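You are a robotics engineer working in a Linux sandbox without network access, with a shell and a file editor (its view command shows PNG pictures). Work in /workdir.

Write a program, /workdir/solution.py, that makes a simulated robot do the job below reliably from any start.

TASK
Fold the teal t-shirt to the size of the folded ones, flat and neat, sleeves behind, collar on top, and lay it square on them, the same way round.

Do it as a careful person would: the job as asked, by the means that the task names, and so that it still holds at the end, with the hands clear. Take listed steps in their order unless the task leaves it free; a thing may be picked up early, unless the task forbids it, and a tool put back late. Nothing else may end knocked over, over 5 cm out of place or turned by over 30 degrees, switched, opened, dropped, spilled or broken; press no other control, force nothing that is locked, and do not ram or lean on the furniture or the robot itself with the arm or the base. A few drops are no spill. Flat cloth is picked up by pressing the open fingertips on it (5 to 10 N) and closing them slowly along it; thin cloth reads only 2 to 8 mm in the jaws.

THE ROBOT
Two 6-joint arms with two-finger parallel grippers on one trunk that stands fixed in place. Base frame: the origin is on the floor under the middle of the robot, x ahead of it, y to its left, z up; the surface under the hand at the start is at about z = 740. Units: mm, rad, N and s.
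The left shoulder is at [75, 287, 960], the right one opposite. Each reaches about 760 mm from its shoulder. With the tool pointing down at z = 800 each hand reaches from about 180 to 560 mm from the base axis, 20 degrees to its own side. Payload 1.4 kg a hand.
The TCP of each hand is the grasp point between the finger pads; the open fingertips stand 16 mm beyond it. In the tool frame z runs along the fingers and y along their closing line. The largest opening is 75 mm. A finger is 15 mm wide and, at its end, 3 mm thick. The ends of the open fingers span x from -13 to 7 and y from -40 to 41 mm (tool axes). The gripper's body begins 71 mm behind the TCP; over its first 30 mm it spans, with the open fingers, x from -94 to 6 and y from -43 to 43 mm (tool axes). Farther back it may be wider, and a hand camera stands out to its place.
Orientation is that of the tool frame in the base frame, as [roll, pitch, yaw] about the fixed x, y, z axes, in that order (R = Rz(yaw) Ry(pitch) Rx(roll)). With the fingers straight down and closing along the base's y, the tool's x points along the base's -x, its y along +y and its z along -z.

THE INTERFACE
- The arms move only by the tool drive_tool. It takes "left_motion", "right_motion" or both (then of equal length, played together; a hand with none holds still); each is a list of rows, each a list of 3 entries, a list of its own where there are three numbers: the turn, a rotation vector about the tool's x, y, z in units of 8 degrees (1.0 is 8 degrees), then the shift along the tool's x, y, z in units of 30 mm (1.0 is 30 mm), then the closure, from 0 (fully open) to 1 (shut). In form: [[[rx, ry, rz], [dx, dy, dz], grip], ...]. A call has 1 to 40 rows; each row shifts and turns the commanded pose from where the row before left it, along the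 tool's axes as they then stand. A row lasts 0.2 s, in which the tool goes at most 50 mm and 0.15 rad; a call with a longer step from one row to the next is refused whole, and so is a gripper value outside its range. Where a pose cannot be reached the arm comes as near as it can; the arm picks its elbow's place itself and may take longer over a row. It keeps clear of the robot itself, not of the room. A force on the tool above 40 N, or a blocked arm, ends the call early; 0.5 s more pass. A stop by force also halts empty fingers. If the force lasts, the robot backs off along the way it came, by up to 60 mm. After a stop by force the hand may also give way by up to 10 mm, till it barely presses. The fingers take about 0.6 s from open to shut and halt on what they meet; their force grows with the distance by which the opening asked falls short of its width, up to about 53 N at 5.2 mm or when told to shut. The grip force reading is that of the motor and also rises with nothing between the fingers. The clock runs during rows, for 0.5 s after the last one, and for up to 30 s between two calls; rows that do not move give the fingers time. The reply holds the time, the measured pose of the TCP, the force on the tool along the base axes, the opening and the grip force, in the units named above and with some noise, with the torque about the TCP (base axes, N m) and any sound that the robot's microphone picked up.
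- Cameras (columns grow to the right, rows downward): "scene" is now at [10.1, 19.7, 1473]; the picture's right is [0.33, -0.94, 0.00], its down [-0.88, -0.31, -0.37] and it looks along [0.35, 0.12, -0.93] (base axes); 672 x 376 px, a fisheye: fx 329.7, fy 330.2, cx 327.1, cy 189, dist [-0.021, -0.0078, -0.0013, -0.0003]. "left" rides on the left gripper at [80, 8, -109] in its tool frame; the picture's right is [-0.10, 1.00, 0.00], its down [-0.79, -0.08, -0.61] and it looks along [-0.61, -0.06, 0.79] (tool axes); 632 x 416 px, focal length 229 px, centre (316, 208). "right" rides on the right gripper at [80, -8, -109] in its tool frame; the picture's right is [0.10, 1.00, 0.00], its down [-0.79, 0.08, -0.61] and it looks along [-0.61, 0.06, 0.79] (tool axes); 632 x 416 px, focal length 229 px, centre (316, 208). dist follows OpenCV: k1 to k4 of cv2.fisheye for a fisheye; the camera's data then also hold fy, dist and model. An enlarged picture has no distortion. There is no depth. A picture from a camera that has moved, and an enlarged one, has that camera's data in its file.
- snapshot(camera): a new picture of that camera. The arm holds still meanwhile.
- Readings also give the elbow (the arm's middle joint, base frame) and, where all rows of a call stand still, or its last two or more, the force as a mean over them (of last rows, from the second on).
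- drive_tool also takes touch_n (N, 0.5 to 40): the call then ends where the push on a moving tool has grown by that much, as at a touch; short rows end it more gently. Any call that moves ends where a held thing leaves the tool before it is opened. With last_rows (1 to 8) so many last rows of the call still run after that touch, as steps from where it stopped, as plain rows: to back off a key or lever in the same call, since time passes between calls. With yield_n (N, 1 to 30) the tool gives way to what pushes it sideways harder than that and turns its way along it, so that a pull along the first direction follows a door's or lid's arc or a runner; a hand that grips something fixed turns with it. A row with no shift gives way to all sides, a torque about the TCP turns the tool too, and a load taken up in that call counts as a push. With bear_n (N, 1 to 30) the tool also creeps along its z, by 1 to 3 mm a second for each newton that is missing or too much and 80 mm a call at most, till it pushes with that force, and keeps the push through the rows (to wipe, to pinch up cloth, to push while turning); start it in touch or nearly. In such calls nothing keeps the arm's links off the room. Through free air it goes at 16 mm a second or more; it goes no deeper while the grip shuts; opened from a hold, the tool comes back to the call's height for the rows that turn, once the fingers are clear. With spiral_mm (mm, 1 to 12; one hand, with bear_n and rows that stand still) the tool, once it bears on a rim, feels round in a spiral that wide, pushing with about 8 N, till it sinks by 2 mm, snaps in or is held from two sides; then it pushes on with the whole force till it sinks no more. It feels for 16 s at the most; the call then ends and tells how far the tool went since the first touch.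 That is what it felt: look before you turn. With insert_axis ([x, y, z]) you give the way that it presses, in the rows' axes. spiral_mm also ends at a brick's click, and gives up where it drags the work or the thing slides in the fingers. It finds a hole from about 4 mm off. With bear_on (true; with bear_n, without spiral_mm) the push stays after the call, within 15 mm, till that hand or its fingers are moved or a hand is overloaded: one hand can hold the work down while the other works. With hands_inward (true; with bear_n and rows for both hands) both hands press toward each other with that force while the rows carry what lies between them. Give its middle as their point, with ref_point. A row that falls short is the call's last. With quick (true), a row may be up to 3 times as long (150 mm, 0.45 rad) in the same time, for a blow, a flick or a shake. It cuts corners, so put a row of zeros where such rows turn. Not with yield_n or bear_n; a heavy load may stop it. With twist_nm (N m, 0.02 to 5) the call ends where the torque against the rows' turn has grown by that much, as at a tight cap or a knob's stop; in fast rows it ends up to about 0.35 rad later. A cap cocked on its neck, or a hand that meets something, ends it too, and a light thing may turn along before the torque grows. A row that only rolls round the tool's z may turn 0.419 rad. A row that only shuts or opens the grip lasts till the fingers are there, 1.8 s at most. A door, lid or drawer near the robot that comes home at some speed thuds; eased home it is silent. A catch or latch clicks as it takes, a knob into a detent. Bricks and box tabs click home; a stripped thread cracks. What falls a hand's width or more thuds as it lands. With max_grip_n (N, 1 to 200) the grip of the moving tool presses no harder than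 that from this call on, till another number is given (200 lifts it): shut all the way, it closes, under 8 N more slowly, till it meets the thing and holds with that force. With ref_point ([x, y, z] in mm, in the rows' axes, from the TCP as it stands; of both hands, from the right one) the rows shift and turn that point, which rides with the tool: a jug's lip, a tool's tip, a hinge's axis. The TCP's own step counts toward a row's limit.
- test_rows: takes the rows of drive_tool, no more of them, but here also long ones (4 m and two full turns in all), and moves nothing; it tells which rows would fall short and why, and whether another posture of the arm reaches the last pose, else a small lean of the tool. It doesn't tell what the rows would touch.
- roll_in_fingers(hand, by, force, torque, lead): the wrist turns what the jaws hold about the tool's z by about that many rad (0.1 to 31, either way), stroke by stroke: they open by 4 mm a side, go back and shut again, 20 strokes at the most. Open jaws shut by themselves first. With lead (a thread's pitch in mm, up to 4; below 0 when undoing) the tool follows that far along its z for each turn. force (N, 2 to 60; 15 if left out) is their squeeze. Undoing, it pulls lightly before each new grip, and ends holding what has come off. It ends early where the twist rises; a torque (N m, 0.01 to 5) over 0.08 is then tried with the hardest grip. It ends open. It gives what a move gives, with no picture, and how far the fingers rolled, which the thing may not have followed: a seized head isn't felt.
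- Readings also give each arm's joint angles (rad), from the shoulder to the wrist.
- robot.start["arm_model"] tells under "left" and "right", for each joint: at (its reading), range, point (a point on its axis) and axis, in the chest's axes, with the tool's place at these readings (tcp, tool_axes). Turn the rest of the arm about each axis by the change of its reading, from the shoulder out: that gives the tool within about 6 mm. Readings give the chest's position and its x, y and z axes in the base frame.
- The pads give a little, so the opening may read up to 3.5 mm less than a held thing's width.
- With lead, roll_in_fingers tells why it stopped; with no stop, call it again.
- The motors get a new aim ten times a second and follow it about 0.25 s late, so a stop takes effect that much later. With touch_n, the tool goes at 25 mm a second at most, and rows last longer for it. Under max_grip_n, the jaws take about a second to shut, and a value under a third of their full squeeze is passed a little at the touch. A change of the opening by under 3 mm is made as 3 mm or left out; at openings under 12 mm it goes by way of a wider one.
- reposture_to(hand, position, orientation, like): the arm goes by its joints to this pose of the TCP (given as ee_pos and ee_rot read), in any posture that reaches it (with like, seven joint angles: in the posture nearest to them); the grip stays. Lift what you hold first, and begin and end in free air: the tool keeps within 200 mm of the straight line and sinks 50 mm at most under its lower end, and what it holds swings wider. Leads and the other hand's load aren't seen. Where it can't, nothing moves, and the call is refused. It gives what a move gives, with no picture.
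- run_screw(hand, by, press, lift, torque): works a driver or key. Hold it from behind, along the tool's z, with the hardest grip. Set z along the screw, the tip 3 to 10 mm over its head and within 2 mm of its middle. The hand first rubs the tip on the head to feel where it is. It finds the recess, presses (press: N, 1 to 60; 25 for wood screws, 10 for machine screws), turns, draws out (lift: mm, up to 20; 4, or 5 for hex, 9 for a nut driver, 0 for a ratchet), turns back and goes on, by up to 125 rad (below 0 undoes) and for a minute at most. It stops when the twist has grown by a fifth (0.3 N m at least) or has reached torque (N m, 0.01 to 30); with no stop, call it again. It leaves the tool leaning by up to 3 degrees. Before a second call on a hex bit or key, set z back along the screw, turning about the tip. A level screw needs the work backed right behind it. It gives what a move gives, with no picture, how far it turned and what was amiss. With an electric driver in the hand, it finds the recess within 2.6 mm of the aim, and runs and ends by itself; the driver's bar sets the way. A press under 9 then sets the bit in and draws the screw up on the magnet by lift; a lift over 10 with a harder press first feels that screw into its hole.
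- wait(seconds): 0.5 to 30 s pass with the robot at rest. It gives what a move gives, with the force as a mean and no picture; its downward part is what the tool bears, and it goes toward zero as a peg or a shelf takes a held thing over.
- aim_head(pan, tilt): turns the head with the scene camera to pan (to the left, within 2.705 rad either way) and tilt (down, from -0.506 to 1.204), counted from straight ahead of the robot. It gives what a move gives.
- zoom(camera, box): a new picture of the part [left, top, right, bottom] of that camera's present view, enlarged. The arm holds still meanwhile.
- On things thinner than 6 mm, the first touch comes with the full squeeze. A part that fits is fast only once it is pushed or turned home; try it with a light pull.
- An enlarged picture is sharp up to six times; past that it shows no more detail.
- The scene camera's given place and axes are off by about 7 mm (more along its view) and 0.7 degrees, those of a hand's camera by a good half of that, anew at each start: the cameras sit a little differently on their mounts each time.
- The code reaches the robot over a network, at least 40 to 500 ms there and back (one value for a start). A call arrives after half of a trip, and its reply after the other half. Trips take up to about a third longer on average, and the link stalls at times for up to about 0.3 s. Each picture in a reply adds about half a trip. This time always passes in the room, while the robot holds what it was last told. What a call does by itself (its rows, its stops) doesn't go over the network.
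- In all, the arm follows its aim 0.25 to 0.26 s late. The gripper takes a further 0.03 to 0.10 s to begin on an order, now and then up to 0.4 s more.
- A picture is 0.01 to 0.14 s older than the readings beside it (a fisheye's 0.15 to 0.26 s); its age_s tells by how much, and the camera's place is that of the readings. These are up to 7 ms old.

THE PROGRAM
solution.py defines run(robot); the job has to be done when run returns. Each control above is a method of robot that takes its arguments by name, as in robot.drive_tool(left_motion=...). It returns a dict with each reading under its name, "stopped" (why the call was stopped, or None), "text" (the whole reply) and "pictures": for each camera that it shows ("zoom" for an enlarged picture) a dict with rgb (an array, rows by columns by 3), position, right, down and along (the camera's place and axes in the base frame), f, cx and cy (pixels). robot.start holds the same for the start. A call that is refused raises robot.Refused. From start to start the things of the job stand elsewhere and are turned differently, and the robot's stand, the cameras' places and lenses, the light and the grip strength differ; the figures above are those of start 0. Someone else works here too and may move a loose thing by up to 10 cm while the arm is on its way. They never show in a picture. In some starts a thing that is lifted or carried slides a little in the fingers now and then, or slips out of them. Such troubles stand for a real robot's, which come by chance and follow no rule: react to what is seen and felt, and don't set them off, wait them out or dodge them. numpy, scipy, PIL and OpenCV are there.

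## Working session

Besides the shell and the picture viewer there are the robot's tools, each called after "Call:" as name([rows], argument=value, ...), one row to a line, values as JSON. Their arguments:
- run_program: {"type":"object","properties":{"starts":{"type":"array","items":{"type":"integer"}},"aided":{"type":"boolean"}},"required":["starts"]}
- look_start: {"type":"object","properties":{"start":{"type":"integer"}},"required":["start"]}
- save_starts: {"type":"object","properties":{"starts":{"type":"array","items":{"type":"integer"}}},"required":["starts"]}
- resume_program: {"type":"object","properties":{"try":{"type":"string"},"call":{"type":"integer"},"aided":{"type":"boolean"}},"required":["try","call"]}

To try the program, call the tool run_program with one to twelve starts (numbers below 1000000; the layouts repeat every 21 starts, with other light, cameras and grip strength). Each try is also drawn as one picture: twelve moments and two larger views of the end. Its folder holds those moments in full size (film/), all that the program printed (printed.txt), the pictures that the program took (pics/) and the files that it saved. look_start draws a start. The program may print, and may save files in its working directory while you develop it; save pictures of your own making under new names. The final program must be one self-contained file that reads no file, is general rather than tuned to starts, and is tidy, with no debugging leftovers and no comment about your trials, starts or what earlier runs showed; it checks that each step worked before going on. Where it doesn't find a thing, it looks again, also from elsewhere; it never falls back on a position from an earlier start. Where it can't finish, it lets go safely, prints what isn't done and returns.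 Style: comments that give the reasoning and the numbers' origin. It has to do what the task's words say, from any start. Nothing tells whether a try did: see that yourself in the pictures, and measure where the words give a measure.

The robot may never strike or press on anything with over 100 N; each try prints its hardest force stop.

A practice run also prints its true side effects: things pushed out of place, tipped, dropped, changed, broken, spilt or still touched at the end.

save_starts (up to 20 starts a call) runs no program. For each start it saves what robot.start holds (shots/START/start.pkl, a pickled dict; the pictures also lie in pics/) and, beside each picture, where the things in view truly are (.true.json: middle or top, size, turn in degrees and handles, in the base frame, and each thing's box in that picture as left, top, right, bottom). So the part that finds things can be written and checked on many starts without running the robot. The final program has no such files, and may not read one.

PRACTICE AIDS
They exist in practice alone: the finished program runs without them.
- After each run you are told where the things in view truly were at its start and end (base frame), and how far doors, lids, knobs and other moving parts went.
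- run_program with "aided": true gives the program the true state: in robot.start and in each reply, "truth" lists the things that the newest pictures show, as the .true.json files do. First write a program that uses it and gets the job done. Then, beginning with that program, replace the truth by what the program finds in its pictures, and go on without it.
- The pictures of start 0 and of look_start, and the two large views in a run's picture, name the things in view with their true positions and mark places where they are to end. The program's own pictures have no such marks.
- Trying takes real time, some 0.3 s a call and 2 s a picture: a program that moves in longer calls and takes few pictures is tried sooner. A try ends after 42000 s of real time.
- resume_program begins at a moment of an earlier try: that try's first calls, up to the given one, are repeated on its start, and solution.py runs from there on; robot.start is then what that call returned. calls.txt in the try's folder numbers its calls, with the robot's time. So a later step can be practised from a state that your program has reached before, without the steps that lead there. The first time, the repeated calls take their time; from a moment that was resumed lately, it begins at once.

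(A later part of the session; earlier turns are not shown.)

```bash
cd /workdir && cat dev/job.py
```

```text
class Job:
    span = (-360, 440); depth = (190, 780)
    widths = []

    def __init__(self, robot):
        self.arms = Arms(robot)
        self.scene = None

    def look(self, z=743., thick=2., tag='flat'):
        a = self.arms; print('PIC', tag)
        uv = project(self.scene, [(x, y, z) for x in self.depth for y in self.span])
        lo, hi = np.maximum(uv.min(0), 0), np.minimum(uv.max(0), [671, 375])
        cam = a.call('zoom', camera='scene', box=[int(k) for k in (*lo, *hi)])['pictures']['zoom']
        self.shirt = Outline(cam, z, thick)
        return self.shirt

    def see_plate(self):
        near = abs(MAP_X - PLATE_X) < 32
        view = top_view(self.scene, PLATE_Z)[near][:, abs(MAP_Y) < 200].max(2)
        edge = MAP_X[near][np.argmax(np.diff(np.median(view, axis=1)))] + .5
        self.hem_x = 208 + 1.1 * (edge - PLATE_X)
        self.pile_x = self.hem_x + 140
        print('  plate', edge)

    def see_pile(self):
        r = self.arms.call('snapshot', camera='scene'); self.scene = r['pictures']['scene']; self.truth(r)
        found = find_pile(self.scene)[0]
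        if found is None:
            raise Trouble('no pile')
        _, pile, size = found
        self.pile = Frame(pile.origin, pile.angle - 1.5)
        print('  pile', self.pile.origin, round(self.pile.angle, 1), size)
        return self.pile

    def sight(self, h):
        a = self.arms
        cam = a.call('snapshot', camera=h)['pictures'][h]
        found = register(cam, a.reading(h)[0], self.shirt, a.bias[h])
        if found and found[1] < 1:
            a.bias[h] = found[0]
            return True
        return False

    def pinch(self, spots, width=40., force=8., rows=12, z=CLOTH, tries=3, least=1.5):
        "spots: hand -> (point, attitude, way further onto the cloth); gives where the hands landed"
        a = self.arms
        todo, landed = list(spots), {}
        for h in todo:
            a.bias[h] = (a.bias[h][0] * [1, 1, 0], np.eye(3))
        for attempt in range(tries):
            tips = {h: np.array([*spots[h][0][:2], z]) + 5 * attempt * spots[h][2] for h in todo}
            pose = lambda h, high, level: feasible(h, [tips[h] + high * UP], spots[h][1], (5, 1, level), bias=a.bias[h])
            a.travel({h: (tips[h] + 55 * UP, pose(h, 55, 3), width) for h in todo}, tag='over')
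            for h in todo:
                self.sight(h)
            low = {h: attitude(*pose(h, 14, 30)) for h in todo}
            low = {h: (tips[h] + 14 * UP - 8 * R[:, 2] * [1, 1, 0], R) for h, R in low.items()}
            a.must({h: [(T, R, width)] for h, (T, R) in low.items()}, step=20, tag='near')
            a.settle(low, axes=(1, 1, 0))
            a.must({h: [(*a.planned(h), width)] * 6 for h in todo}, bear_n=force + attempt, tag='bear')
            for h in todo:
                landed[h] = a.actual(h)[0]
                print('   landed', h, a.actual(h)[0] - tips[h], angles(a.actual(h)[1]), angles(low[h][1]))
            steps = {h: np.linspace(width, 0, rows + 2)[1:] for h in todo}
            for _ in range(4):
                if a.drive({h: [(*a.planned(h), w) for w in (*steps[h], 0, 0)] for h in todo}, bear_n=force + attempt, tag='pinch'):
                    break
                # The stop takes the push off the cloth: build it up again before the jaws go on.
                steps = {h: [a.width(h) * (a.width(h) > 9)] * 5 + list(np.arange(a.width(h) - 4, 9, -4)) for h in todo}
            a.show('PINCH', todo); print('   crept', *[a.actual(h)[0] - landed[h] for h in todo])
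            self.widths += [a.width(h) for h in todo]
            for h in todo:
                a.bias[h] = (a.bias[h][0] + UP * (z - a.actual(h)[0][2]), a.bias[h][1])
            todo = [h for h in todo if not least < a.width(h) < 14]
            if not todo:
                return landed
            a.must({h: [(a.planned(h)[0] + UP * d, a.planned(h)[1], w) for d, w in ((8, 0), (16, width), (30, width))] for h in todo}, tag='again')
        raise Trouble('no hold')

    def edge_frame(self, side):
        """frame with origin at the middle of the hem, along the side seam of that side; and the sleeve tip"""
        p = self.shirt.points
        corner = p[np.argmax(p @ [-1, side])]
        seam = p[(p[:, 0] > corner[0] + 15) & (p[:, 0] < corner[0] + 200) & (abs(p[:, 1] - corner[1]) < 70)]
        dx, dy, x, y = cv2.fitLine(seam.astype(np.float32), cv2.DIST_HUBER, 0, .01, .01).ravel()
        f = Frame((x, y), np.degrees(np.arctan(dy / dx)))
        f = Frame(f.at(f.local(corner)[0], -side * 166), f.angle)
        uv = f.local(p)
        tip = uv[side * uv[:, 1] > (side * uv[:, 1]).max() - 3].mean(0)
        print('  frame', f.origin, round(f.angle, 1), 'tip', tip, 'top', uv[:, 0].max().round())
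        return f, tip

    def profile(self, f, us=(20, 120, 220, 320, 400)):
        uv = f.local(self.shirt.points)
        return f'u {uv[:, 0].min():.0f} {uv[:, 0].max():.0f} v ' + ' '.join(f'{uv[abs(uv[:, 0] - u) < 4, 1].min():.0f}:{uv[abs(uv[:, 0] - u) < 4, 1].max():.0f}' for u in us if (abs(uv[:, 0] - u) < 4).any())

    def place_shirt(self, least=-25):
        for _ in range(3):
            f, _ = self.edge_frame(1)
            x, y = f.origin[:2]
            row = np.median(self.shirt.view[:int(self.shirt.points[:, 0].min() - MAP_X[0]) - 8, int(y - MAP_Y[0]) - 150:int(y - MAP_Y[0]) + 150].astype(float), axis=1)
            edge = MAP_X[np.flatnonzero(abs(row / row[-1] - 1).max(1) > .15).max(initial=0)]
            self.hem_x = max(self.hem_x, edge + 12)
            print('  table edge', edge, 'goal', self.hem_x, 'now', round(x))
            if x < self.hem_x + 25 and y > least:
                return
            shift = np.array([min(self.hem_x - x, 0), max(least + 40 - y, 0), 0])
            way = f.local(f.origin + shift) / np.linalg.norm(shift)
            self.press_slide({'left': (f.at(*([238, 0] + way * [180, 135])), 0)}, CLOTH, shift * (1 + 10 / np.linalg.norm(shift)), 7)
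            self.look()

    def hold_edge(self, side, f, near, far, z):
        a = self.arms
        own, cross = HANDS[::side]
        spot = lambda u, v: (f.at(u, side * v), (f.angle, 0, 0), -side * f.v)
        landed = self.pinch({cross: spot(*near)}, z=z)
        tip, R = a.planned(cross)
        a.must(a.plan({cross: [(tip + 14 * UP * t, angles(R) + ((f.angle - 5 * side, 5, side * 38) - angles(R)) * t, 0) for t in (.25, .5, .75, 1)]}), tag='lean')
        landed.update(self.pinch({own: spot(*far)}, z=z))
        return {h: f.local(landed[h]) * [1, side] for h in HANDS}

    def swing(self, side, to, arc_of, sweep, sink):
        """drags the held points to the start of arc_of, carries them along it and lets go with a sweep"""
        a = self.arms
        own, cross = HANDS[::side]
        want = {own: np.array([to.angle, 0, -side * 10]), cross: np.array([to.angle - side * 5, 5, side * 38])}
        drag = {}
        n = int(max(np.linalg.norm(arc_of(own, 0) - a.planned(own)[0]) / 14, 6))
        for h in HANDS:
            p0, R = a.planned(h)
            drag[h] = [(p0 + (arc_of(h, 0) - p0) * [t, t, min(1, 3 * t)], angles(R) + (want[h] - angles(R)) * min(1, n * t / 6), 0) for t in np.linspace(0, 1, n + 1)[1:]]
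        drag, arc = a.plan(drag), a.plan({h: [(arc_of(h, k), want[h], 0) for k in np.linspace(0, 1, 21)[1:]] for h in HANDS})
        a.must(drag, tag='drag'); a.settle({h: drag[h][-1][:2] for h in HANDS}, tries=1, tolerance=6); a.show('drag')
        a.must(arc, tag='fold'); a.settle({h: arc[h][-1][:2] for h in HANDS}, tries=1); a.show('fold')
        away = {}
        for h in HANDS:
            tip, R = a.planned(h)
            way = -side * sweep * to.v
            away[h] = [(tip + (way - UP * sink) * t, angles(R), 30) for t in (0, *np.linspace(.1, 1, 7))]
            away[h] += [(tip + way + UP * 45 * t, angles(R), 30) for t in (.5, 1)]
        away = a.plan(away)
        for i, k in ((0, 1), (1, 8), (8, 10)):
            a.drive({h: away[h][i:k] for h in HANDS}, tag='away')
        a.park()

    def fold_side(self, side, crease=82., high=35):
        f, tip = self.edge_frame(side)
        own, cross = HANDS[::side]
        uv = self.hold_edge(side, f, (38, 166 - 8), (tip[0] - 8, abs(tip[1]) - 15), CLOTH)
        for h in HANDS:
            uv[h][1] -= 18
        r = {own: uv[own][1] - crease - 14, cross: max(uv[cross][1] - crease - 4, 8)}
        to = Frame((f.origin[0], side * max(side * f.origin[1] + 20, -50)), f.angle)
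        def arc_of(h, k):
            k = .1 + .9 * k
            return to.at(uv[h][0], side * (uv[h][1] - r[h] * (1 - np.cos(np.pi * k))), CLOTH + 18 + (high - 18) * k + (.85 * r[h] + 8) * np.sin(np.pi * k))
        self.swing(side, to, arc_of, 70, 13)
        return to

    def roll_over(self, side, far=380., high=50, sweep=50, sink=12, short=25, lift=70):
        f, _ = self.edge_frame(-side)
        p = f.local(self.shirt.points)
        near, far = ((u, (side * p[abs(p[:, 0] - u) < 8, 1]).max() - 8) for u in (45, far))
        print('  crease', near[1] + 8, far[1] + 8)
        uv = self.hold_edge(side, f, near, far, CLOTH + 2)
        to = Frame((self.hem_x, 15 if side > 0 else -20), 0)
        def arc_of(h, k):
            c = uv[h][1] + 8
            top = c + 65
            t0, t1 = np.arcsin(lift / top), np.pi - np.arcsin(high / top)
            t = t0 + (t1 - t0) * k
            return to.at(uv[h][0], side * np.interp(-np.cos(t), (-np.cos(t0), -np.cos(t1)), (154 + c, short - c)), CLOTH + top * np.sin(t))
        self.swing(side, to, arc_of, sweep, sink)
        return to

    def strip_frame(self):
        p = self.shirt.points
        (x, y), _, angle = cv2.minAreaRect(p.astype(np.float32))
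        f = Frame((x, y), (angle + 45) % 90 - 45)
        for _ in range(2):
            uv = f.local(p); us = np.linspace(uv[:, 0].min() + 30, uv[:, 0].max() - 60, 12)
            lo = np.array([uv[abs(uv[:, 0] - u) < 5, 1].min() for u in us]); hi = np.array([uv[abs(uv[:, 0] - u) < 5, 1].max() for u in us])
            k, c = np.polyfit(us, (lo + hi) / 2, 1)
            f = Frame(f.at(0, c), f.angle + np.degrees(k))
        uv = f.local(p)
        f = Frame(f.at(np.median(uv[(abs(uv[:, 1]) < 70) & (uv[:, 0] < 0), 0]), 0), f.angle)
        return f, f.local(p)[:, 0].max(), (hi - lo)[0]

    def truth(self, r=None):
        r = r or self.arms.call('snapshot', camera='scene')
        T = r.get('truth')
        if not T: return
        T = {t['name']: t for t in (T['things'] if isinstance(T, dict) else T)}
        w, t = T.get('folded white t-shirt'), T.get('teal t-shirt')
        if w: self.white = Frame(w['centre'], (w['yaw'] + 45) % 90 - 45)
        if not t: return
        f = self.white
        y = T.get('folded yellow t-shirt')
        print('  TRUE white', f.origin[:2], round(f.angle), 'yellow', y and (f.local(y['centre']), round((y['yaw'] + 45) % 90 - 45)), 'teal', f.local(t['centre']), 'neck', f.local(t['neck']), 'own', *f.local(t['own_corners']).round(), 'corners', *f.local(t['corners']).round(), 'top', t['top_z'], 'open', t['lies_open'])

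    def press_slide(self, spots, z, shift, force, turn=0.):
        a = self.arms
        a.travel({h: (np.array([*p[:2], z + 40]), (yaw, 0, 0), 75) for h, (p, yaw) in spots.items()})
        low = a.plan({h: [(np.array([*p[:2], z + 12]), (yaw, 0, 0), 75)] for h, (p, yaw) in spots.items()}, (1, 1, 10))
        a.must(low, step=20, tag='low')
        a.must({h: [(*a.planned(h), 75)] * 6 for h in spots}, bear_n=force, tag='press'); a.show('press', list(spots))
        ts = np.linspace(0, 1, 2 + int(max(np.linalg.norm(shift) / 9, abs(turn) / 2)))[1:]
        a.drive(a.plan({h: [(a.planned(h)[0] + shift * t, (yaw + turn * t, 0, 0), 75) for t in ts] for h, (p, yaw) in spots.items()}, (1, 1, 10)), bear_n=force, tag='slide'); a.show('slid', list(spots))
        a.drive({h: [(a.planned(h)[0] + 45 * UP, a.planned(h)[1], 75)] for h in spots}, step=20)
        a.park(list(spots))

    def fetch_pile(self):
        home = self.see_pile()
        edge = self.shirt.points[:, 1].min()
        angle = np.clip(home.angle, -4, 6)
        def goal(pile, angle):
            x = max(pile.origin[0], self.pile_x)
            hand = Frame((x, pile.origin[1]), angle).at(126, 65) - BASE['left']
            y = max(pile.origin[1] - np.sqrt(710 ** 2 - hand[0] ** 2) - hand[1], -330)
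            return np.array([x, min(max(y, pile.origin[1]), edge - 112), 0]) - pile.origin
        for _ in range(3):
            pile = self.pile
            shift, turn = goal(pile, pile.angle), angle - pile.angle
            print('  shift', shift, round(turn))
            if shift[0] < 12 and abs(shift[1]) < 15:
                break
            turn = np.clip(turn, *np.array([-1, 1]) * np.linalg.norm(shift) / 5)
            shift = goal(pile, pile.angle + turn)
            self.press_slide({'right': (pile.origin + [max(0, 300 - pile.origin[0]), 0, 0], pile.angle)}, PILE_TOP, shift * (1 + 10 / max(10, np.linalg.norm(shift))), 9, turn * 1.15)
            self.see_pile()
        return home

    def see_packet(self, z=795, tag='packet'):
        x, y, _ = self.pile.origin
        self.span, self.depth = (y - 190, y + 190), (x - 190, x + 190)
        self.look(z, 2, tag)
        uv = self.pile.local(self.shirt.points)
        sides = lambda lo, hi: np.array([k(uv[(lo < uv[:, 0]) & (uv[:, 0] < hi), 1], initial=0) for k in (np.min, np.max)])
        m = dict(top=uv[:, 0].max(), bottom=uv[abs(uv[:, 1]) < 40, 0].min(initial=0), far=sides(35, 95), mid=sides(-35, 35), near=sides(-85, -45), sun=self.pile.local(self.shirt.sun))
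        print('  ' + tag, *[f'{k} {np.round(v)}' for k, v in m.items()])
        return m

    def lay(self, gains=(30,), top_len=238., spread=4., width=50., deeper=0, force=8., tilts=(30, 10), end=(-92., 30.)):
        a, pile = self.arms, self.pile
        f, length, wide = self.strip_frame()
        waist = length - top_len
        p = f.local(self.shirt.points); row = p[abs(p[:, 0] - waist) < 8, 1]
        edge = {'left': row.max(), 'right': row.min()}
        inset, lean = {'left': 21 + deeper, 'right': 27 + deeper}, {'left': 34, 'right': -15}
        print('  strip', f.origin, round(f.angle, 1), self.profile(f), 'sun', f.local(self.shirt.sun))
        landed = self.pinch({h: (f.at(waist, edge[h] - SIDE[h] * inset[h]), (f.angle - 90, lean[h], 0), -SIDE[h] * f.v) for h in HANDS}, z=CLOTH + 3, width=width, rows=int(width / 3.4), force=force, least=2.7)
        p0 = {h: a.planned(h)[0] for h in HANDS}; half = np.linalg.norm(p0['left'] - p0['right']) / 2
        apart = np.linalg.norm(landed['left'] - landed['right']) / 2 + spread
        mid = (p0['left'] + p0['right']) / 2
        offset = f.local((landed['left'] + landed['right']) / 2)[1] - (edge['left'] + edge['right']) / 2
        print('  apart', round(2 * apart), 'offset', round(offset))
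        def paths(steps):
            return a.plan({h: [(Frame(c, angle).at(0, SIDE[h] * gap, c[2]), (angle - 90, lean[h] + SIDE[h] * gain, tilt), 0) for c, angle, gap, gain, tilt in steps] for h in HANDS}, weights=(1, 1, .1))
        hang = top_len - width / 2 + 15
        top = PILE_TOP + hang + 30
        gain = gains[0]
        up = [(mid + UP * (top - mid[2]) * t, f.angle, np.interp(t, (0, .3), (half, apart)), np.interp(t, (.15, .6), (0, gain)), tilts[0] * t) for t in np.linspace(0, 1, 18)[1:]]
        inside(self, 'pinched'); a.track(paths(up), 1, 'up'); view(self, 'up'); inside(self, 'up')
        above, angle = up[-1][:2]
        e_far, e_near = np.zeros(2), np.zeros(2)
        for attempt, new in enumerate(gains):
            def at(t):
                u, z = (np.interp(t, (0, .14, .27, .52, .78, 1), k) for k in ((126, 120, 100, 40, -30, end[0]), (hang + 30, hang - 38, 160, 118, 70, end[1])))
                return pile.at(*([u, offset] - e_far - (e_near - e_far) * (126 - u) / (126 - end[0])), PILE_TOP + z)
            far = at(0)
            n = 4 + int(np.linalg.norm(far - above) / 14)
            a.track(paths([(above + (far - above) * t, angle + (pile.angle - angle) * t, apart, gain + (new - gain) * t, tilts[0]) for t in np.linspace(0, 1, n + 1)[1:]]), 1 + (n > 10), 'carry'); a.show('far')
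            gain = new
            down = paths([(at(t), pile.angle, apart, gain, np.interp(t, (.3, .9), tilts)) for t in np.linspace(0, 1, 24)[1:]])
            a.track(down, 2, 'down'); a.settle({h: down[h][-1][:2] for h in HANDS}, tries=1, tolerance=5); a.show('laid')
            print('  GAIN', gain); inside(self, 'laid'); m = self.see_packet(795, 'laid')
            if attempt == len(gains) - 1:
                break
            e_far, e_near = e_far + [m['top'] - 122, m['far'].mean()], e_near + [0, m['near'].mean()]
            above, angle = far, pile.angle
            a.track({h: down[h][::-1] + [(down[h][0][0] + 12 * UP, *down[h][0][1:])] for h in HANDS}, 2, 'back')
        a.drive({h: [(*a.planned(h), w) for w in (10, 20, 28)] for h in HANDS}, tag='open')
        away = {}
        for h in HANDS:
            tip, R = a.planned(h)
            away[h] = [(tip + t * (SIDE[h] * 40 * pile.v + 30 * UP), angles(R), 28) for t in (.25, .5, .75, 1)]
            away[h].append((away[h][-1][0] + 50 * UP, angles(R), 28))
        a.drive(a.plan(away, weights=(1, 1, .1)), tag='off')
        a.park()

    def push(self, side, shift, turn):
        """side: whether it is pushed on its left side, else on its far end"""
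        a, h, pile = self.arms, 'right', self.pile
        distance = np.linalg.norm(shift)
        way = shift / distance
        def pose(s):
            f = Frame(pile.origin + way * s, pile.angle + turn * np.clip(s / distance, 0, 1))
            if side:
                return f.origin + way * (95 + 9) / (way @ f.v) + TABLE * UP, (f.angle + 90, -10, 0), 75
            return f.origin + way * (115 + 7) / (way @ f.u) + TABLE * UP, (f.angle, -20, 0), 60
        a.bias[h] = (a.bias[h][0] * [1, 1, 0], np.eye(3))
        start, want, opening = pose(-45)
        a.travel({h: (start + 90 * UP, want, opening)})
        low = a.plan({h: [(start + 18 * UP, want, opening)]}, (10, 1, 3))
        a.must(low, step=20, tag='beside'); a.settle({h: low[h][0][:2]}, tolerance=5, tries=1, axes=(1, 1, 0))
        a.must({h: [(*a.planned(h), opening)] * 7}, bear_n=3, tag='table'); a.show('table', [h])
        a.bias[h] = (a.bias[h][0] + UP * (TABLE - a.actual(h)[0][2]), a.bias[h][1])
        path = a.plan({h: [pose(s) for s in np.linspace(-45, distance + 15, 2 + int(distance / 9) + 6)[1:]]}, (10, 1, 3))
        a.drive(path, bear_n=3, tag='push'); a.show('pushed', [h]); print('   goal', pose(distance)[0])
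        back = a.planned(h)[0] - 35 * way
        a.must(a.plan({h: [(back + z * UP, pose(distance)[1], opening) for z in (12, 90)]}), step=25, tag='off')
        a.park([h])

    def packet_pose(self):
        centre, size, angle = cv2.minAreaRect(self.shirt.points.astype(np.float32))
        return Frame(centre, (angle + 45) % 90 - 45)

    def return_pile(self, home):
        for _ in range(4):
            pile, before = self.pile, self.packet_pose()
            u, v = pile.local(home.origin)
            print('  return', round(u), round(v), round(home.angle - pile.angle))
            side = v < u
            if np.hypot(u, v) < 28 or min(u, v) > -15:
                return
            shift = (pile.at(np.clip(u, .22 * v, -.22 * v), v) if side else pile.at(u, np.clip(v, .22 * u, -.22 * u))) - pile.origin
            turn = np.clip(home.angle - pile.angle, *np.array([1, -1]) * min(u, v) / 15)
            self.push(side, shift, turn)
            self.pile = Frame(pile.origin + shift, pile.angle + turn)
            self.see_packet(795, 'pushed')
            after = self.packet_pose()
            self.pile = Frame(after.at(*before.local(pile.origin)), pile.angle + after.angle - before.angle)
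            print('  pile now', self.pile.origin, round(self.pile.angle), 'wanted', pile.origin + shift, round(pile.angle + turn)); self.truth()

    def spin(self, point, z, yaw, turn, shift, force=7.):
        a, h = self.arms, 'left'
        a.travel({h: (np.array([*point[:2], z + 45]), (yaw, 0, 0), 75)})
        self.sight(h)
        low = a.plan({h: [(np.array([*point[:2], z + 14]), (yaw, 0, 0), 75)]}, (1, 1, 10))
        a.must(low, step=20, tag='low'); a.settle({h: low[h][0][:2]}, axes=(1, 1, 0))
        a.must({h: [(*a.planned(h), 75)] * 6}, bear_n=force, tag='press'); a.show('press', [h])
        for k in range(2):
            p = a.planned(h)[0]; goal = np.array([*(point + shift * (k + 1) / 2)[:2], p[2]])
            a.drive(a.plan({h: [(p + (goal - p) * t, (yaw + turn * (k + t) / 2, 0, 0), 75) for t in np.linspace(0, 1, 25)[1:]]}, (1, 1, 10)), bear_n=force, tag='spin'); a.show('spun', [h])
        a.drive({h: [(a.planned(h)[0] + 45 * UP, a.planned(h)[1], 75)]}, step=20)
        a.park([h])

    def fold_shoulders(self):
        a = self.arms
        f, length, _ = self.strip_frame()
        p = f.local(self.shirt.points); u = length - 42
        row = p[abs(p[:, 0] - u) < 8, 1]; edge = {'left': row.max(), 'right': row.min()}
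        landed = self.pinch({h: (f.at(u, edge[h] - SIDE[h] * 8), (f.angle, 20, 0), -SIDE[h] * f.v) for h in HANDS}, z=CLOTH + 2)
        uv = {h: f.local(landed[h]) for h in HANDS}
        fold = length - 232
        arc = {}
        for h in HANDS:
            r, first = uv[h][0] - fold, angles(a.planned(h)[1])
            arc[h] = [(f.at(fold + r * np.cos(t) + 8 * t / np.pi, uv[h][1] - SIDE[h] * 8, CLOTH + .8 * r * np.sin(t) + 42 * t / np.pi), (f.angle, np.interp(t, (0, 1.5, 2.9), (first[1], 45, -5)), 0), 0) for t in np.linspace(0, np.pi, 38)[1:]]
        arc = a.plan(arc)
        a.track(arc, 2, 'shoulders'); a.settle({h: arc[h][-1][:2] for h in HANDS}, tries=1); a.show('over')
        away = a.plan({h: [(a.planned(h)[0] + d, angles(a.planned(h)[1]), 30) for d in (0 * UP, -12 * f.u + SIDE[h] * 12 * f.v, -20 * f.u + SIDE[h] * 35 * f.v, -15 * f.u + SIDE[h] * 50 * f.v + 50 * UP)] for h in HANDS})
        a.drive({h: away[h][:1] for h in HANDS}); a.drive({h: away[h][1:] for h in HANDS}, step=12)
        a.park()
```

```bash
cd /workdir && cat dev/base.py
```

```text
import time
import cv2
import numpy as np
from scipy import ndimage
from scipy.optimize import least_squares, minimize
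from scipy.spatial.transform import Rotation

import os, builtins
START = int(os.getcwd().rsplit('start', 1)[1]) if 'start' in os.getcwd() and os.getcwd()[-1].isdigit() else 0
TRY = int(os.path.basename(os.getcwd())[:3]) if os.path.basename(os.getcwd())[:3].isdigit() else 0
def print(*a):
    with open('log.txt', 'a') as f: builtins.print(*a, file=f)
def say(*a):
    print(*a); builtins.print(*a)
np.set_printoptions(precision=1, suppress=True, linewidth=170)
HANDS = ('left', 'right')
SIDE = {'left': 1, 'right': -1}
UP = np.array([0., 0., 1.])
TABLE = 740.
CLOTH = 744.
TIP = 16.


FLIP = np.diag([-1., 1., -1.])


class Trouble(Exception):
    pass


def attitude(yaw, pitch=0., roll=0.):
    return Rotation.from_euler('ZXY', [yaw, roll, -pitch], degrees=True).as_matrix() @ FLIP


def angles(R):
    yaw, roll, pitch = Rotation.from_matrix(R @ FLIP).as_euler('ZXY', degrees=True)
    return np.array([yaw, -pitch, roll])


def rotvec(R):
    return Rotation.from_matrix(R).as_rotvec()


def rotmat(v):
    return Rotation.from_rotvec(v).as_matrix()


class Frame:
    def __init__(self, origin, angle):
        self.origin, self.angle = np.array([origin[0], origin[1], 0.]), angle
        c, s = np.cos(np.radians(angle)), np.sin(np.radians(angle))
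        self.u, self.v = np.array([c, s, 0.]), np.array([-s, c, 0.])

    def at(self, u, v, z=0.):
        return self.origin + u * self.u + v * self.v + z * UP

    def local(self, p):
        d = np.asarray(p)[..., :2] - self.origin[:2]
        return np.stack([d @ self.u[:2], d @ self.v[:2]], -1)


BASE = {'left': np.array([60., 300., 960.]), 'right': np.array([60., -300., 960.])}
UPPER, FORE = 264., 252.2
BODY = np.array([(x, y, z) for x in (6, -94) for y in (-43, 43) for z in (-71, -101, -130)]
                + [(x, y, z) for x in (65, 95) for y in (-22, 22) for z in (-95, -125)]
                + [(-3, y, -35) for y in (-14, 14)], float)
PLATE_X, PLATE_Z = 167., 852.


def margins(hand, tip, R, floor):
    x, z = R[:, 0], R[:, 2]
    tcp = tip - TIP * z
    wrist = tcp - 166.3 * z - 44 * x - BASE[hand]
    out = np.array([wrist[0], wrist[1], 0.]) / np.hypot(wrist[0], wrist[1])
    dip = np.arctan2(z @ out, z[2]) % (2 * np.pi)
    r, h = wrist @ out - 74 * np.sin(dip) - 20, wrist[2] - 74 * np.cos(dip)
    span = np.hypot(r, h)
    elbow = np.arccos(np.clip((span ** 2 - UPPER ** 2 - FORE ** 2) / (2 * UPPER * FORE), -1, .995))
    shoulder = np.arctan2(r, h) - np.arctan2(FORE * np.sin(elbow), UPPER + FORE * np.cos(elbow))
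    bend = dip - shoulder - elbow - np.arctan2(60, 245)
    x0 = np.cos(dip) * out - np.sin(dip) * UP
    roll = np.arctan2(np.cross(x0, x) @ z, x0 @ x)
    body = tcp + BODY @ R.T
    dx, dz = body[:, 0] - PLATE_X, body[:, 2] - PLATE_Z
    plate = np.where((dx > 0) & (dz > 0), np.hypot(dx, dz), np.maximum(dx, dz))
    return np.concatenate([[(UPPER + FORE - span - 16) / 200, 1.466 - abs(bend), 1.98 - abs(roll)],
                           (plate - 24) / 200, (body[:-2, 2] - floor) / 200])


def feasible(hand, tips, want, weights=(1, 1, 1), floor=750., guess=None, bias=None):
    want, weights = np.radians(want), np.array(weights, float)
    shift, turn = bias or (np.zeros(3), np.eye(3))

    def room(d):
        R = attitude(*np.degrees(want + d))
        return np.concatenate([margins(hand, t - shift, turn.T @ R, floor) for t in tips])

    d = np.zeros(3)
    if room(d).min() < 0:
        d = minimize(lambda d: (weights * d * d).sum() / weights.max(), d if guess is None else np.radians(guess) - want, method='SLSQP',
                     constraints={'type': 'ineq', 'fun': room}, bounds=[(-1.5, 1.5)] * 3,
                     options={'maxiter': 80, 'ftol': 1e-8}).x
        if room(d).min() < -.01: print('  nosolve', hand, tips[0], np.degrees(d), room(d).argmin(), round(room(d).min(), 2))
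    return np.degrees(want + d)


class Arms:
    def __init__(self, robot):
        self.robot, self.state = robot, robot.start
        self.aim = {h: self.reading(h) for h in HANDS}
        self.opening = {h: self.width(h) if self.state[h + '_finger_force'] < 8 else 0. for h in HANDS}
        self.bias = {h: (np.zeros(3), np.eye(3)) for h in HANDS}
        self.goal = dict(self.aim)
        self.n = 0; self.verbose = False

    def call(self, name, **args):
        reply = getattr(self.robot, name)(**args); self.n += 1
        if 'left_ee_pos' in reply:
            self.state = reply
        return reply

    def width(self, h):
        return self.state[h + '_gripper_width']

    def reading(self, h):
        R = Rotation.from_euler('xyz', self.state[h + '_ee_rot']).as_matrix()
        return np.array(self.state[h + '_ee_pos']) + TIP * R[:, 2], R

    def actual(self, h):
        (tip, R), (shift, turn) = self.reading(h), self.bias[h]
        return tip + shift, turn @ R

    def planned(self, h):
        (tip, R), (shift, turn) = self.aim[h], self.bias[h]
        return tip + shift, turn @ R

    def show(self, tag, hs=HANDS):
        f = lambda v: ','.join(f'{x:.0f}' for x in v)
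        o = f"[{self.n} t={self.state['clock']:.0f}] {tag}"
        for h in hs:
            T, R = self.actual(h); P, S = self.planned(h)
            o += f" | {h[0]} {f(T)} a{f(angles(R))} e{f(T-P)} r{f(np.degrees(rotvec(R@S.T)))} F{f(self.state[h+'_contact_force'])} w{self.width(h)}"
        print(o)

    def rows(self, paths, step, turn_step):
        """paths: hand -> [(tip, R, opening)]"""
        count = max(map(len, paths.values()))
        last = {h: self.aim[h] for h in paths}
        rows, poses = {h: [] for h in paths}, {h: [] for h in paths}
        for k in range(count):
            nxt = {}
            for h, path in paths.items():
                tip, R, opening = path[min(k, len(path) - 1)]
                shift, turn = self.bias[h]
                nxt[h] = (tip - shift, turn.T @ R, self.opening[h] if opening is None else opening)
            parts = 1 + int(max(max(np.linalg.norm(nxt[h][0] - last[h][0]) / step,
                                    np.linalg.norm(rotvec(last[h][1].T @ nxt[h][1])) / turn_step) for h in paths))
            for h in paths:
                (T0, R0), (T1, R1, opening) = last[h], nxt[h]
                spin = rotvec(R0.T @ R1) / parts
                for j in range(1, parts + 1):
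                    T, R = T0 + (T1 - T0) * j / parts, R0 @ rotmat(spin * j)
                    Tp, Rp = last[h]
                    shift = Rp.T @ (T - TIP * R[:, 2] - Tp + TIP * Rp[:, 2])
                    rows[h].append([(spin / np.radians(8)).tolist(), (shift / 30).tolist(), float(np.clip(1 - opening / 75, 0, 1))])
                    poses[h].append((T, R, opening))
                    last[h] = (T, R)
        return rows, poses

    def clear(self, paths):
        every = 1 + max(map(len, paths.values())) // 38
        rows = self.rows({h: path[:-1:every] + path[-1:] for h, path in paths.items()}, 1000, 3)[0]
        text = self.call('test_rows', **{h + '_motion': rows[h] for h in paths})['text']
        if 'fall short' in text: print('   test:', text[:300])
        return 'would fall short' not in text

    def drive(self, paths, step=45., turn_step=.13, tag='', **options):
        rows, poses = self.rows(paths, step, turn_step)
        total = len(next(iter(rows.values())))
        for i in range(0, total, 40):
            reply = self.call('drive_tool', **{h + '_motion': rows[h][i:i + 40] for h in paths}, **options)
            short = bool(reply['stopped']) or 'out of reach' in reply['text']
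            for h in paths:
                T, R, self.opening[h] = poses[h][min(i + 40, total) - 1]
                self.aim[h] = (T, R)
            std = ('clock', 'left_', 'right_', 'chest', 'head pan', 'left joints allow', 'right joints allow')
            ex = [l[:220] for l in reply['text'].split('\n') if not l.startswith(std + ('hardest', 'stops so'))]
            if self.verbose or ex: self.show(tag, list(paths))
            for e in ex: print('    !', e)
            if short or 'bear_n' in options:
                for h in paths:
                    self.aim[h] = self.reading(h)
            if short:
                return False
        return True

    def settle(self, goals, tolerance=2.5, tries=2, axes=(1, 1, 1)):
        for _ in range(tries):
            paths = {}
            for h, (tip, R) in goals.items():
                (T, S), (Tp, Sp) = self.actual(h), self.planned(h)
                miss, skew = (tip - T) * axes, rotvec(R @ S.T)
                if np.linalg.norm(miss) > tolerance or np.linalg.norm(skew) > .02:
                    paths[h] = [(Tp + miss, rotmat(skew) @ Sp, None)]
            if not paths:
                return
            self.drive(paths, tag='settle')

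    def track(self, paths, parts, tag=''):
        count = len(next(iter(paths.values())))
        ends = np.linspace(0, count, parts + 1).astype(int)
        lag = None
        for i, k in zip(ends, ends[1:]):
            new = {h: .8 * np.clip(self.planned(h)[0] - self.actual(h)[0], -25, 25) for h in paths}
            lag = lag or new
            self.must({h: [(T + lag[h] + (new[h] - lag[h]) * min(1, (j + 1) / 3), R, w) for j, (T, R, w) in enumerate(path[i:k])] for h, path in paths.items()}, tag=tag)
            lag = new
            print('   track', tag, *[self.actual(h)[0] - path[k - 1][0] for h, path in paths.items()])

    def plan(self, ways, weights=(1, 1, 1), floor=750.):
        """ways: hand -> [(tip, (yaw, pitch, roll), opening)]"""
        paths = {}
        for h, way in ways.items():
            paths[h], guess = [], None
            for tip, want, opening in way:
                guess = feasible(h, [tip], want, weights, floor, guess, self.bias[h])
                paths[h].append((tip, attitude(*guess), opening))
        return paths

    def follow(self, ways, **options):
        return self.drive(self.plan(ways), **options)

    def travel(self, goals, tag='travel'):
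        """goals: hand -> (tip, angles, opening); by an arc round the arm's own base"""
        ways = {}
        for h, (tip, want, opening) in goals.items():
            start, R = self.planned(h)
            first = angles(R)
            z0, z1 = (complex(*(p - BASE[h])[:2]) for p in (start, tip))
            way = []
            if abs(z1 - z0) > 70:
                high = [max(p[2], CRUISE) for p in (start, tip)]
                if start[2] < CRUISE - 20:
                    way.append((np.array([*start[:2], CRUISE]), first, None))
                for t in np.linspace(0, 1, 2 + int(abs(z1 - z0) / 80))[1:]:
                    z = np.interp(t, (0, 1), np.abs([z0, z1])) * np.exp(1j * np.interp(t, (0, 1), np.angle([z0, z1])))
                    way.append((np.array([*(BASE[h][:2] + [z.real, z.imag]), np.interp(t, (0, 1), high)]), first + (np.array(want) - first) * t, opening))
            ways[h] = way
        paths = self.plan(ways)
        for h, (tip, want, opening) in goals.items():
            paths[h].append((tip, attitude(*feasible(h, [tip], want, bias=self.bias[h])), opening))
        self.must(paths, tag=tag)

    def must(self, paths, **options):
        if not self.drive(paths, **options):
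            raise Trouble('a move was cut short ' + options.get('tag', ''))

    def park(self, hands=HANDS):
        self.travel({h: (*PARK[h], None) for h in hands}, tag='park')


CRUISE = 850.
PARK = {'left': (np.array([290., 440., 880.]), (0, 0, 0)), 'right': (np.array([270., -620., 880.]), (-30, 0, 0))}


def project(cam, points):
    d = np.asarray(points, float) - cam['position']
    x, y, z = d @ cam['right'], d @ cam['down'], d @ cam['along']
    if cam.get('model') == 'fisheye':
        r = np.hypot(x, y) + 1e-9
        t, k = np.arctan2(r, z), cam['dist']
        t = t * (1 + k[0] * t ** 2 + k[1] * t ** 4 + k[2] * t ** 6 + k[3] * t ** 8)
        return np.stack([cam['cx'] + cam['f'] * t * x / r, cam['cy'] + cam['fy'] * t * y / r], -1)
    return np.stack([cam['cx'] + cam['f'] * x / z, cam['cy'] + cam['f'] * y / z], -1)


MAP_X, MAP_Y = np.arange(100., 900.), np.arange(-750., 650.)


def top_view(cam, z):
    X, Y = np.meshgrid(MAP_X, MAP_Y, indexing='ij')
    uv = project(cam, np.stack([X, Y, np.full_like(X, z)], -1)).astype(np.float32)
    return cv2.remap(cam['rgb'], uv[..., 0], uv[..., 1], cv2.INTER_LINEAR)


def square(n):
    return np.ones((n, n), np.uint8)


def segment(rgb):
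    """Returns the teal mask and where nothing dark hides its border."""
    f = cv2.GaussianBlur(rgb, (3, 3), 0).astype(np.float32)
    red, cool = f[..., 0], (f[..., 1] + f[..., 2]) / 2
    table = red > .75 * np.percentile(red[red > 0], 90)
    mask = cool > 1.36 * np.median(cool[table] / red[table]) * red + 3
    dark = ~mask & (red < .42 * np.median(red[table]))
    dark = cv2.dilate(cv2.erode(dark.astype(np.uint8), square(7)), square(21))
    return cv2.morphologyEx(mask.astype(np.uint8), cv2.MORPH_OPEN, square(3)), dark == 0


def yellow_spots(rgb):
    yellow = cv2.morphologyEx((rgb[..., 2] < .52 * rgb[..., 0]).astype(np.uint8), cv2.MORPH_OPEN, square(5))
    _, _, stats, centres = cv2.connectedComponentsWithStats(yellow)
    area = stats[:, cv2.CC_STAT_AREA]
    return np.array([centres[k] for k in np.argsort(-area) if 220 < area[k] < 6000]).reshape(-1, 2)


class Outline:
    def __init__(self, cam, z, thick=2.):
        self.heights, self.view = (z - thick / 2, z + thick / 2), top_view(cam, z)
        mask, clear = segment(self.view)
        mask = cv2.morphologyEx(mask, cv2.MORPH_CLOSE, square(5))
        rim = max(cv2.findContours(mask, cv2.RETR_EXTERNAL, cv2.CHAIN_APPROX_NONE)[0], key=cv2.contourArea)
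        self.mask = cv2.drawContours(np.zeros_like(mask), [rim], 0, 1, -1)
        rim = rim[:, 0]
        self.points = np.stack([MAP_X[rim[:, 1]], MAP_Y[rim[:, 0]]], 1)
        self.clear = clear[rim[:, 1], rim[:, 0]]
        self.field = ndimage.gaussian_filter(cv2.distanceTransform(1 - self.mask, cv2.DIST_L2, 5) - cv2.distanceTransform(self.mask, cv2.DIST_L2, 5), 1.5)
        spots = yellow_spots(top_view(cam, self.heights[1]))[:, ::-1] + [MAP_X[0], MAP_Y[0]]
        self.sun = spots[self.distance(spots) < -40][:1]

    def distance(self, p):
        return ndimage.map_coordinates(self.field, [p[..., 0] - MAP_X[0], p[..., 1] - MAP_Y[0]], order=1, mode='nearest')


def sightlines(cam, p):
    rays = cam['along'] + np.outer((p[:, 0] - cam['cx']) / cam['f'], cam['right']) + np.outer((p[:, 1] - cam['cy']) / cam['f'], cam['down'])
    return rays / np.linalg.norm(rays, axis=1)[:, None]


def register(cam, tip, outline, prior):
    mask, clear = segment(cam['rgb'])
    rims = [k[:, 0] for k in cv2.findContours(mask, cv2.RETR_EXTERNAL, cv2.CHAIN_APPROX_NONE)[0] if cv2.contourArea(k) > 200]
    if not rims:
        return None
    p = np.vstack(rims)
    p = p[clear[p[:, 1], p[:, 0]] & (p.min(1) > 2) & (p[:, 0] < mask.shape[1] - 3) & (p[:, 1] < mask.shape[0] - 3)][::3]
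    rays = sightlines(cam, p)

    def hits(x, rays, z):
        turn = rotmat(x[3:])
        eye, r = tip + turn @ (cam['position'] - tip) + x[:3], rays @ turn.T
        reach = (z - eye[2]) / np.minimum(r[:, 2], -.05)
        return eye + r * reach[:, None], reach, -r[:, 2]

    def gaps(x):
        return np.minimum(*(outline.distance(hits(x, rays, z)[0]) for z in outline.heights))

    x = np.concatenate([prior[0], rotvec(prior[1])])
    ground, reach, steep = hits(x, rays, outline.heights[0])
    use = (ground[:, 0] > 205) & (steep > .15)
    rays, sigma = rays[use], (.7 + (reach / cam['f'] + np.ptp(outline.heights) / 8) / np.maximum(steep, .1))[use]
    if len(rays) < 30:
        return None
    spots = sightlines(cam, yellow_spots(cam['rgb']))
    sun = [ray for ray in spots for p in outline.sun if np.linalg.norm(hits(x, ray[None], outline.heights[1])[0][0, :2] - p) < 60][:1]

    def mark(x):
        return ((hits(x, np.array(sun), outline.heights[1])[0][:, :2] - outline.sun) / [1.5, 7]).ravel() if sun else []

    spread, expect = np.array([15, 15, 5, .05, .05, .05]), np.array([0, 0, 3, 0, 0, 0])
    share = np.sqrt(40 / max(len(rays), 120))
    for scale in (30, 10, 3, 1.5, 1):
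        weight = share / sigma / np.hypot(1, gaps(x) / sigma / scale)
        fit = least_squares(lambda x: np.concatenate([gaps(x) * weight, mark(x), (x - expect) / spread]), x,
                            x_scale=spread, jac='3-point', max_nfev=15)
        x = fit.x
    miss = np.median(abs(gaps(x) / sigma))
    sd = np.sqrt(np.diag(np.linalg.inv(fit.jac.T @ fit.jac)))
    print(f'   reg d{x[:3]} r{np.degrees(x[3:])} miss {miss:.2f} n{len(rays)} sd{sd[:3]}{np.degrees(sd[3:])} sun{mark(x)}')
    return (x[:3], rotmat(x[3:])), miss


PILE_TOP = 782.


def find_pile(cam):
    view = top_view(cam, PILE_TOP - 9)
    f = cv2.GaussianBlur(view, (5, 5), 0).astype(np.float32) + 1
    red, blue = f[..., 0], f[..., 2]
    table = red > .75 * np.percentile(red[red > 5], 90)
    pale = (blue / red > 1.11 * np.median((blue / red)[table])) & (red > .55 * np.median(red[table]))
    pale = cv2.morphologyEx(cv2.morphologyEx(pale.astype(np.uint8), cv2.MORPH_CLOSE, square(5)), cv2.MORPH_OPEN, square(15))
    best = None
    for rim in cv2.findContours(pale, cv2.RETR_EXTERNAL, cv2.CHAIN_APPROX_NONE)[0]:
        p = np.stack([MAP_X[rim[:, 0, 1]], MAP_Y[rim[:, 0, 0]]], 1)
        centre, size, angle = cv2.minAreaRect(p.astype(np.float32))
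        fill = cv2.contourArea(rim) / (size[0] * size[1] + 1)
        if 150 < min(size) and max(size) < 290 and fill > .8 and (best is None or fill > best[0]):
            f = Frame(centre, (angle + 45) % 90 - 45)
            best = fill, f, np.ptp(f.local(p), axis=0)
    return best, view, pale
```

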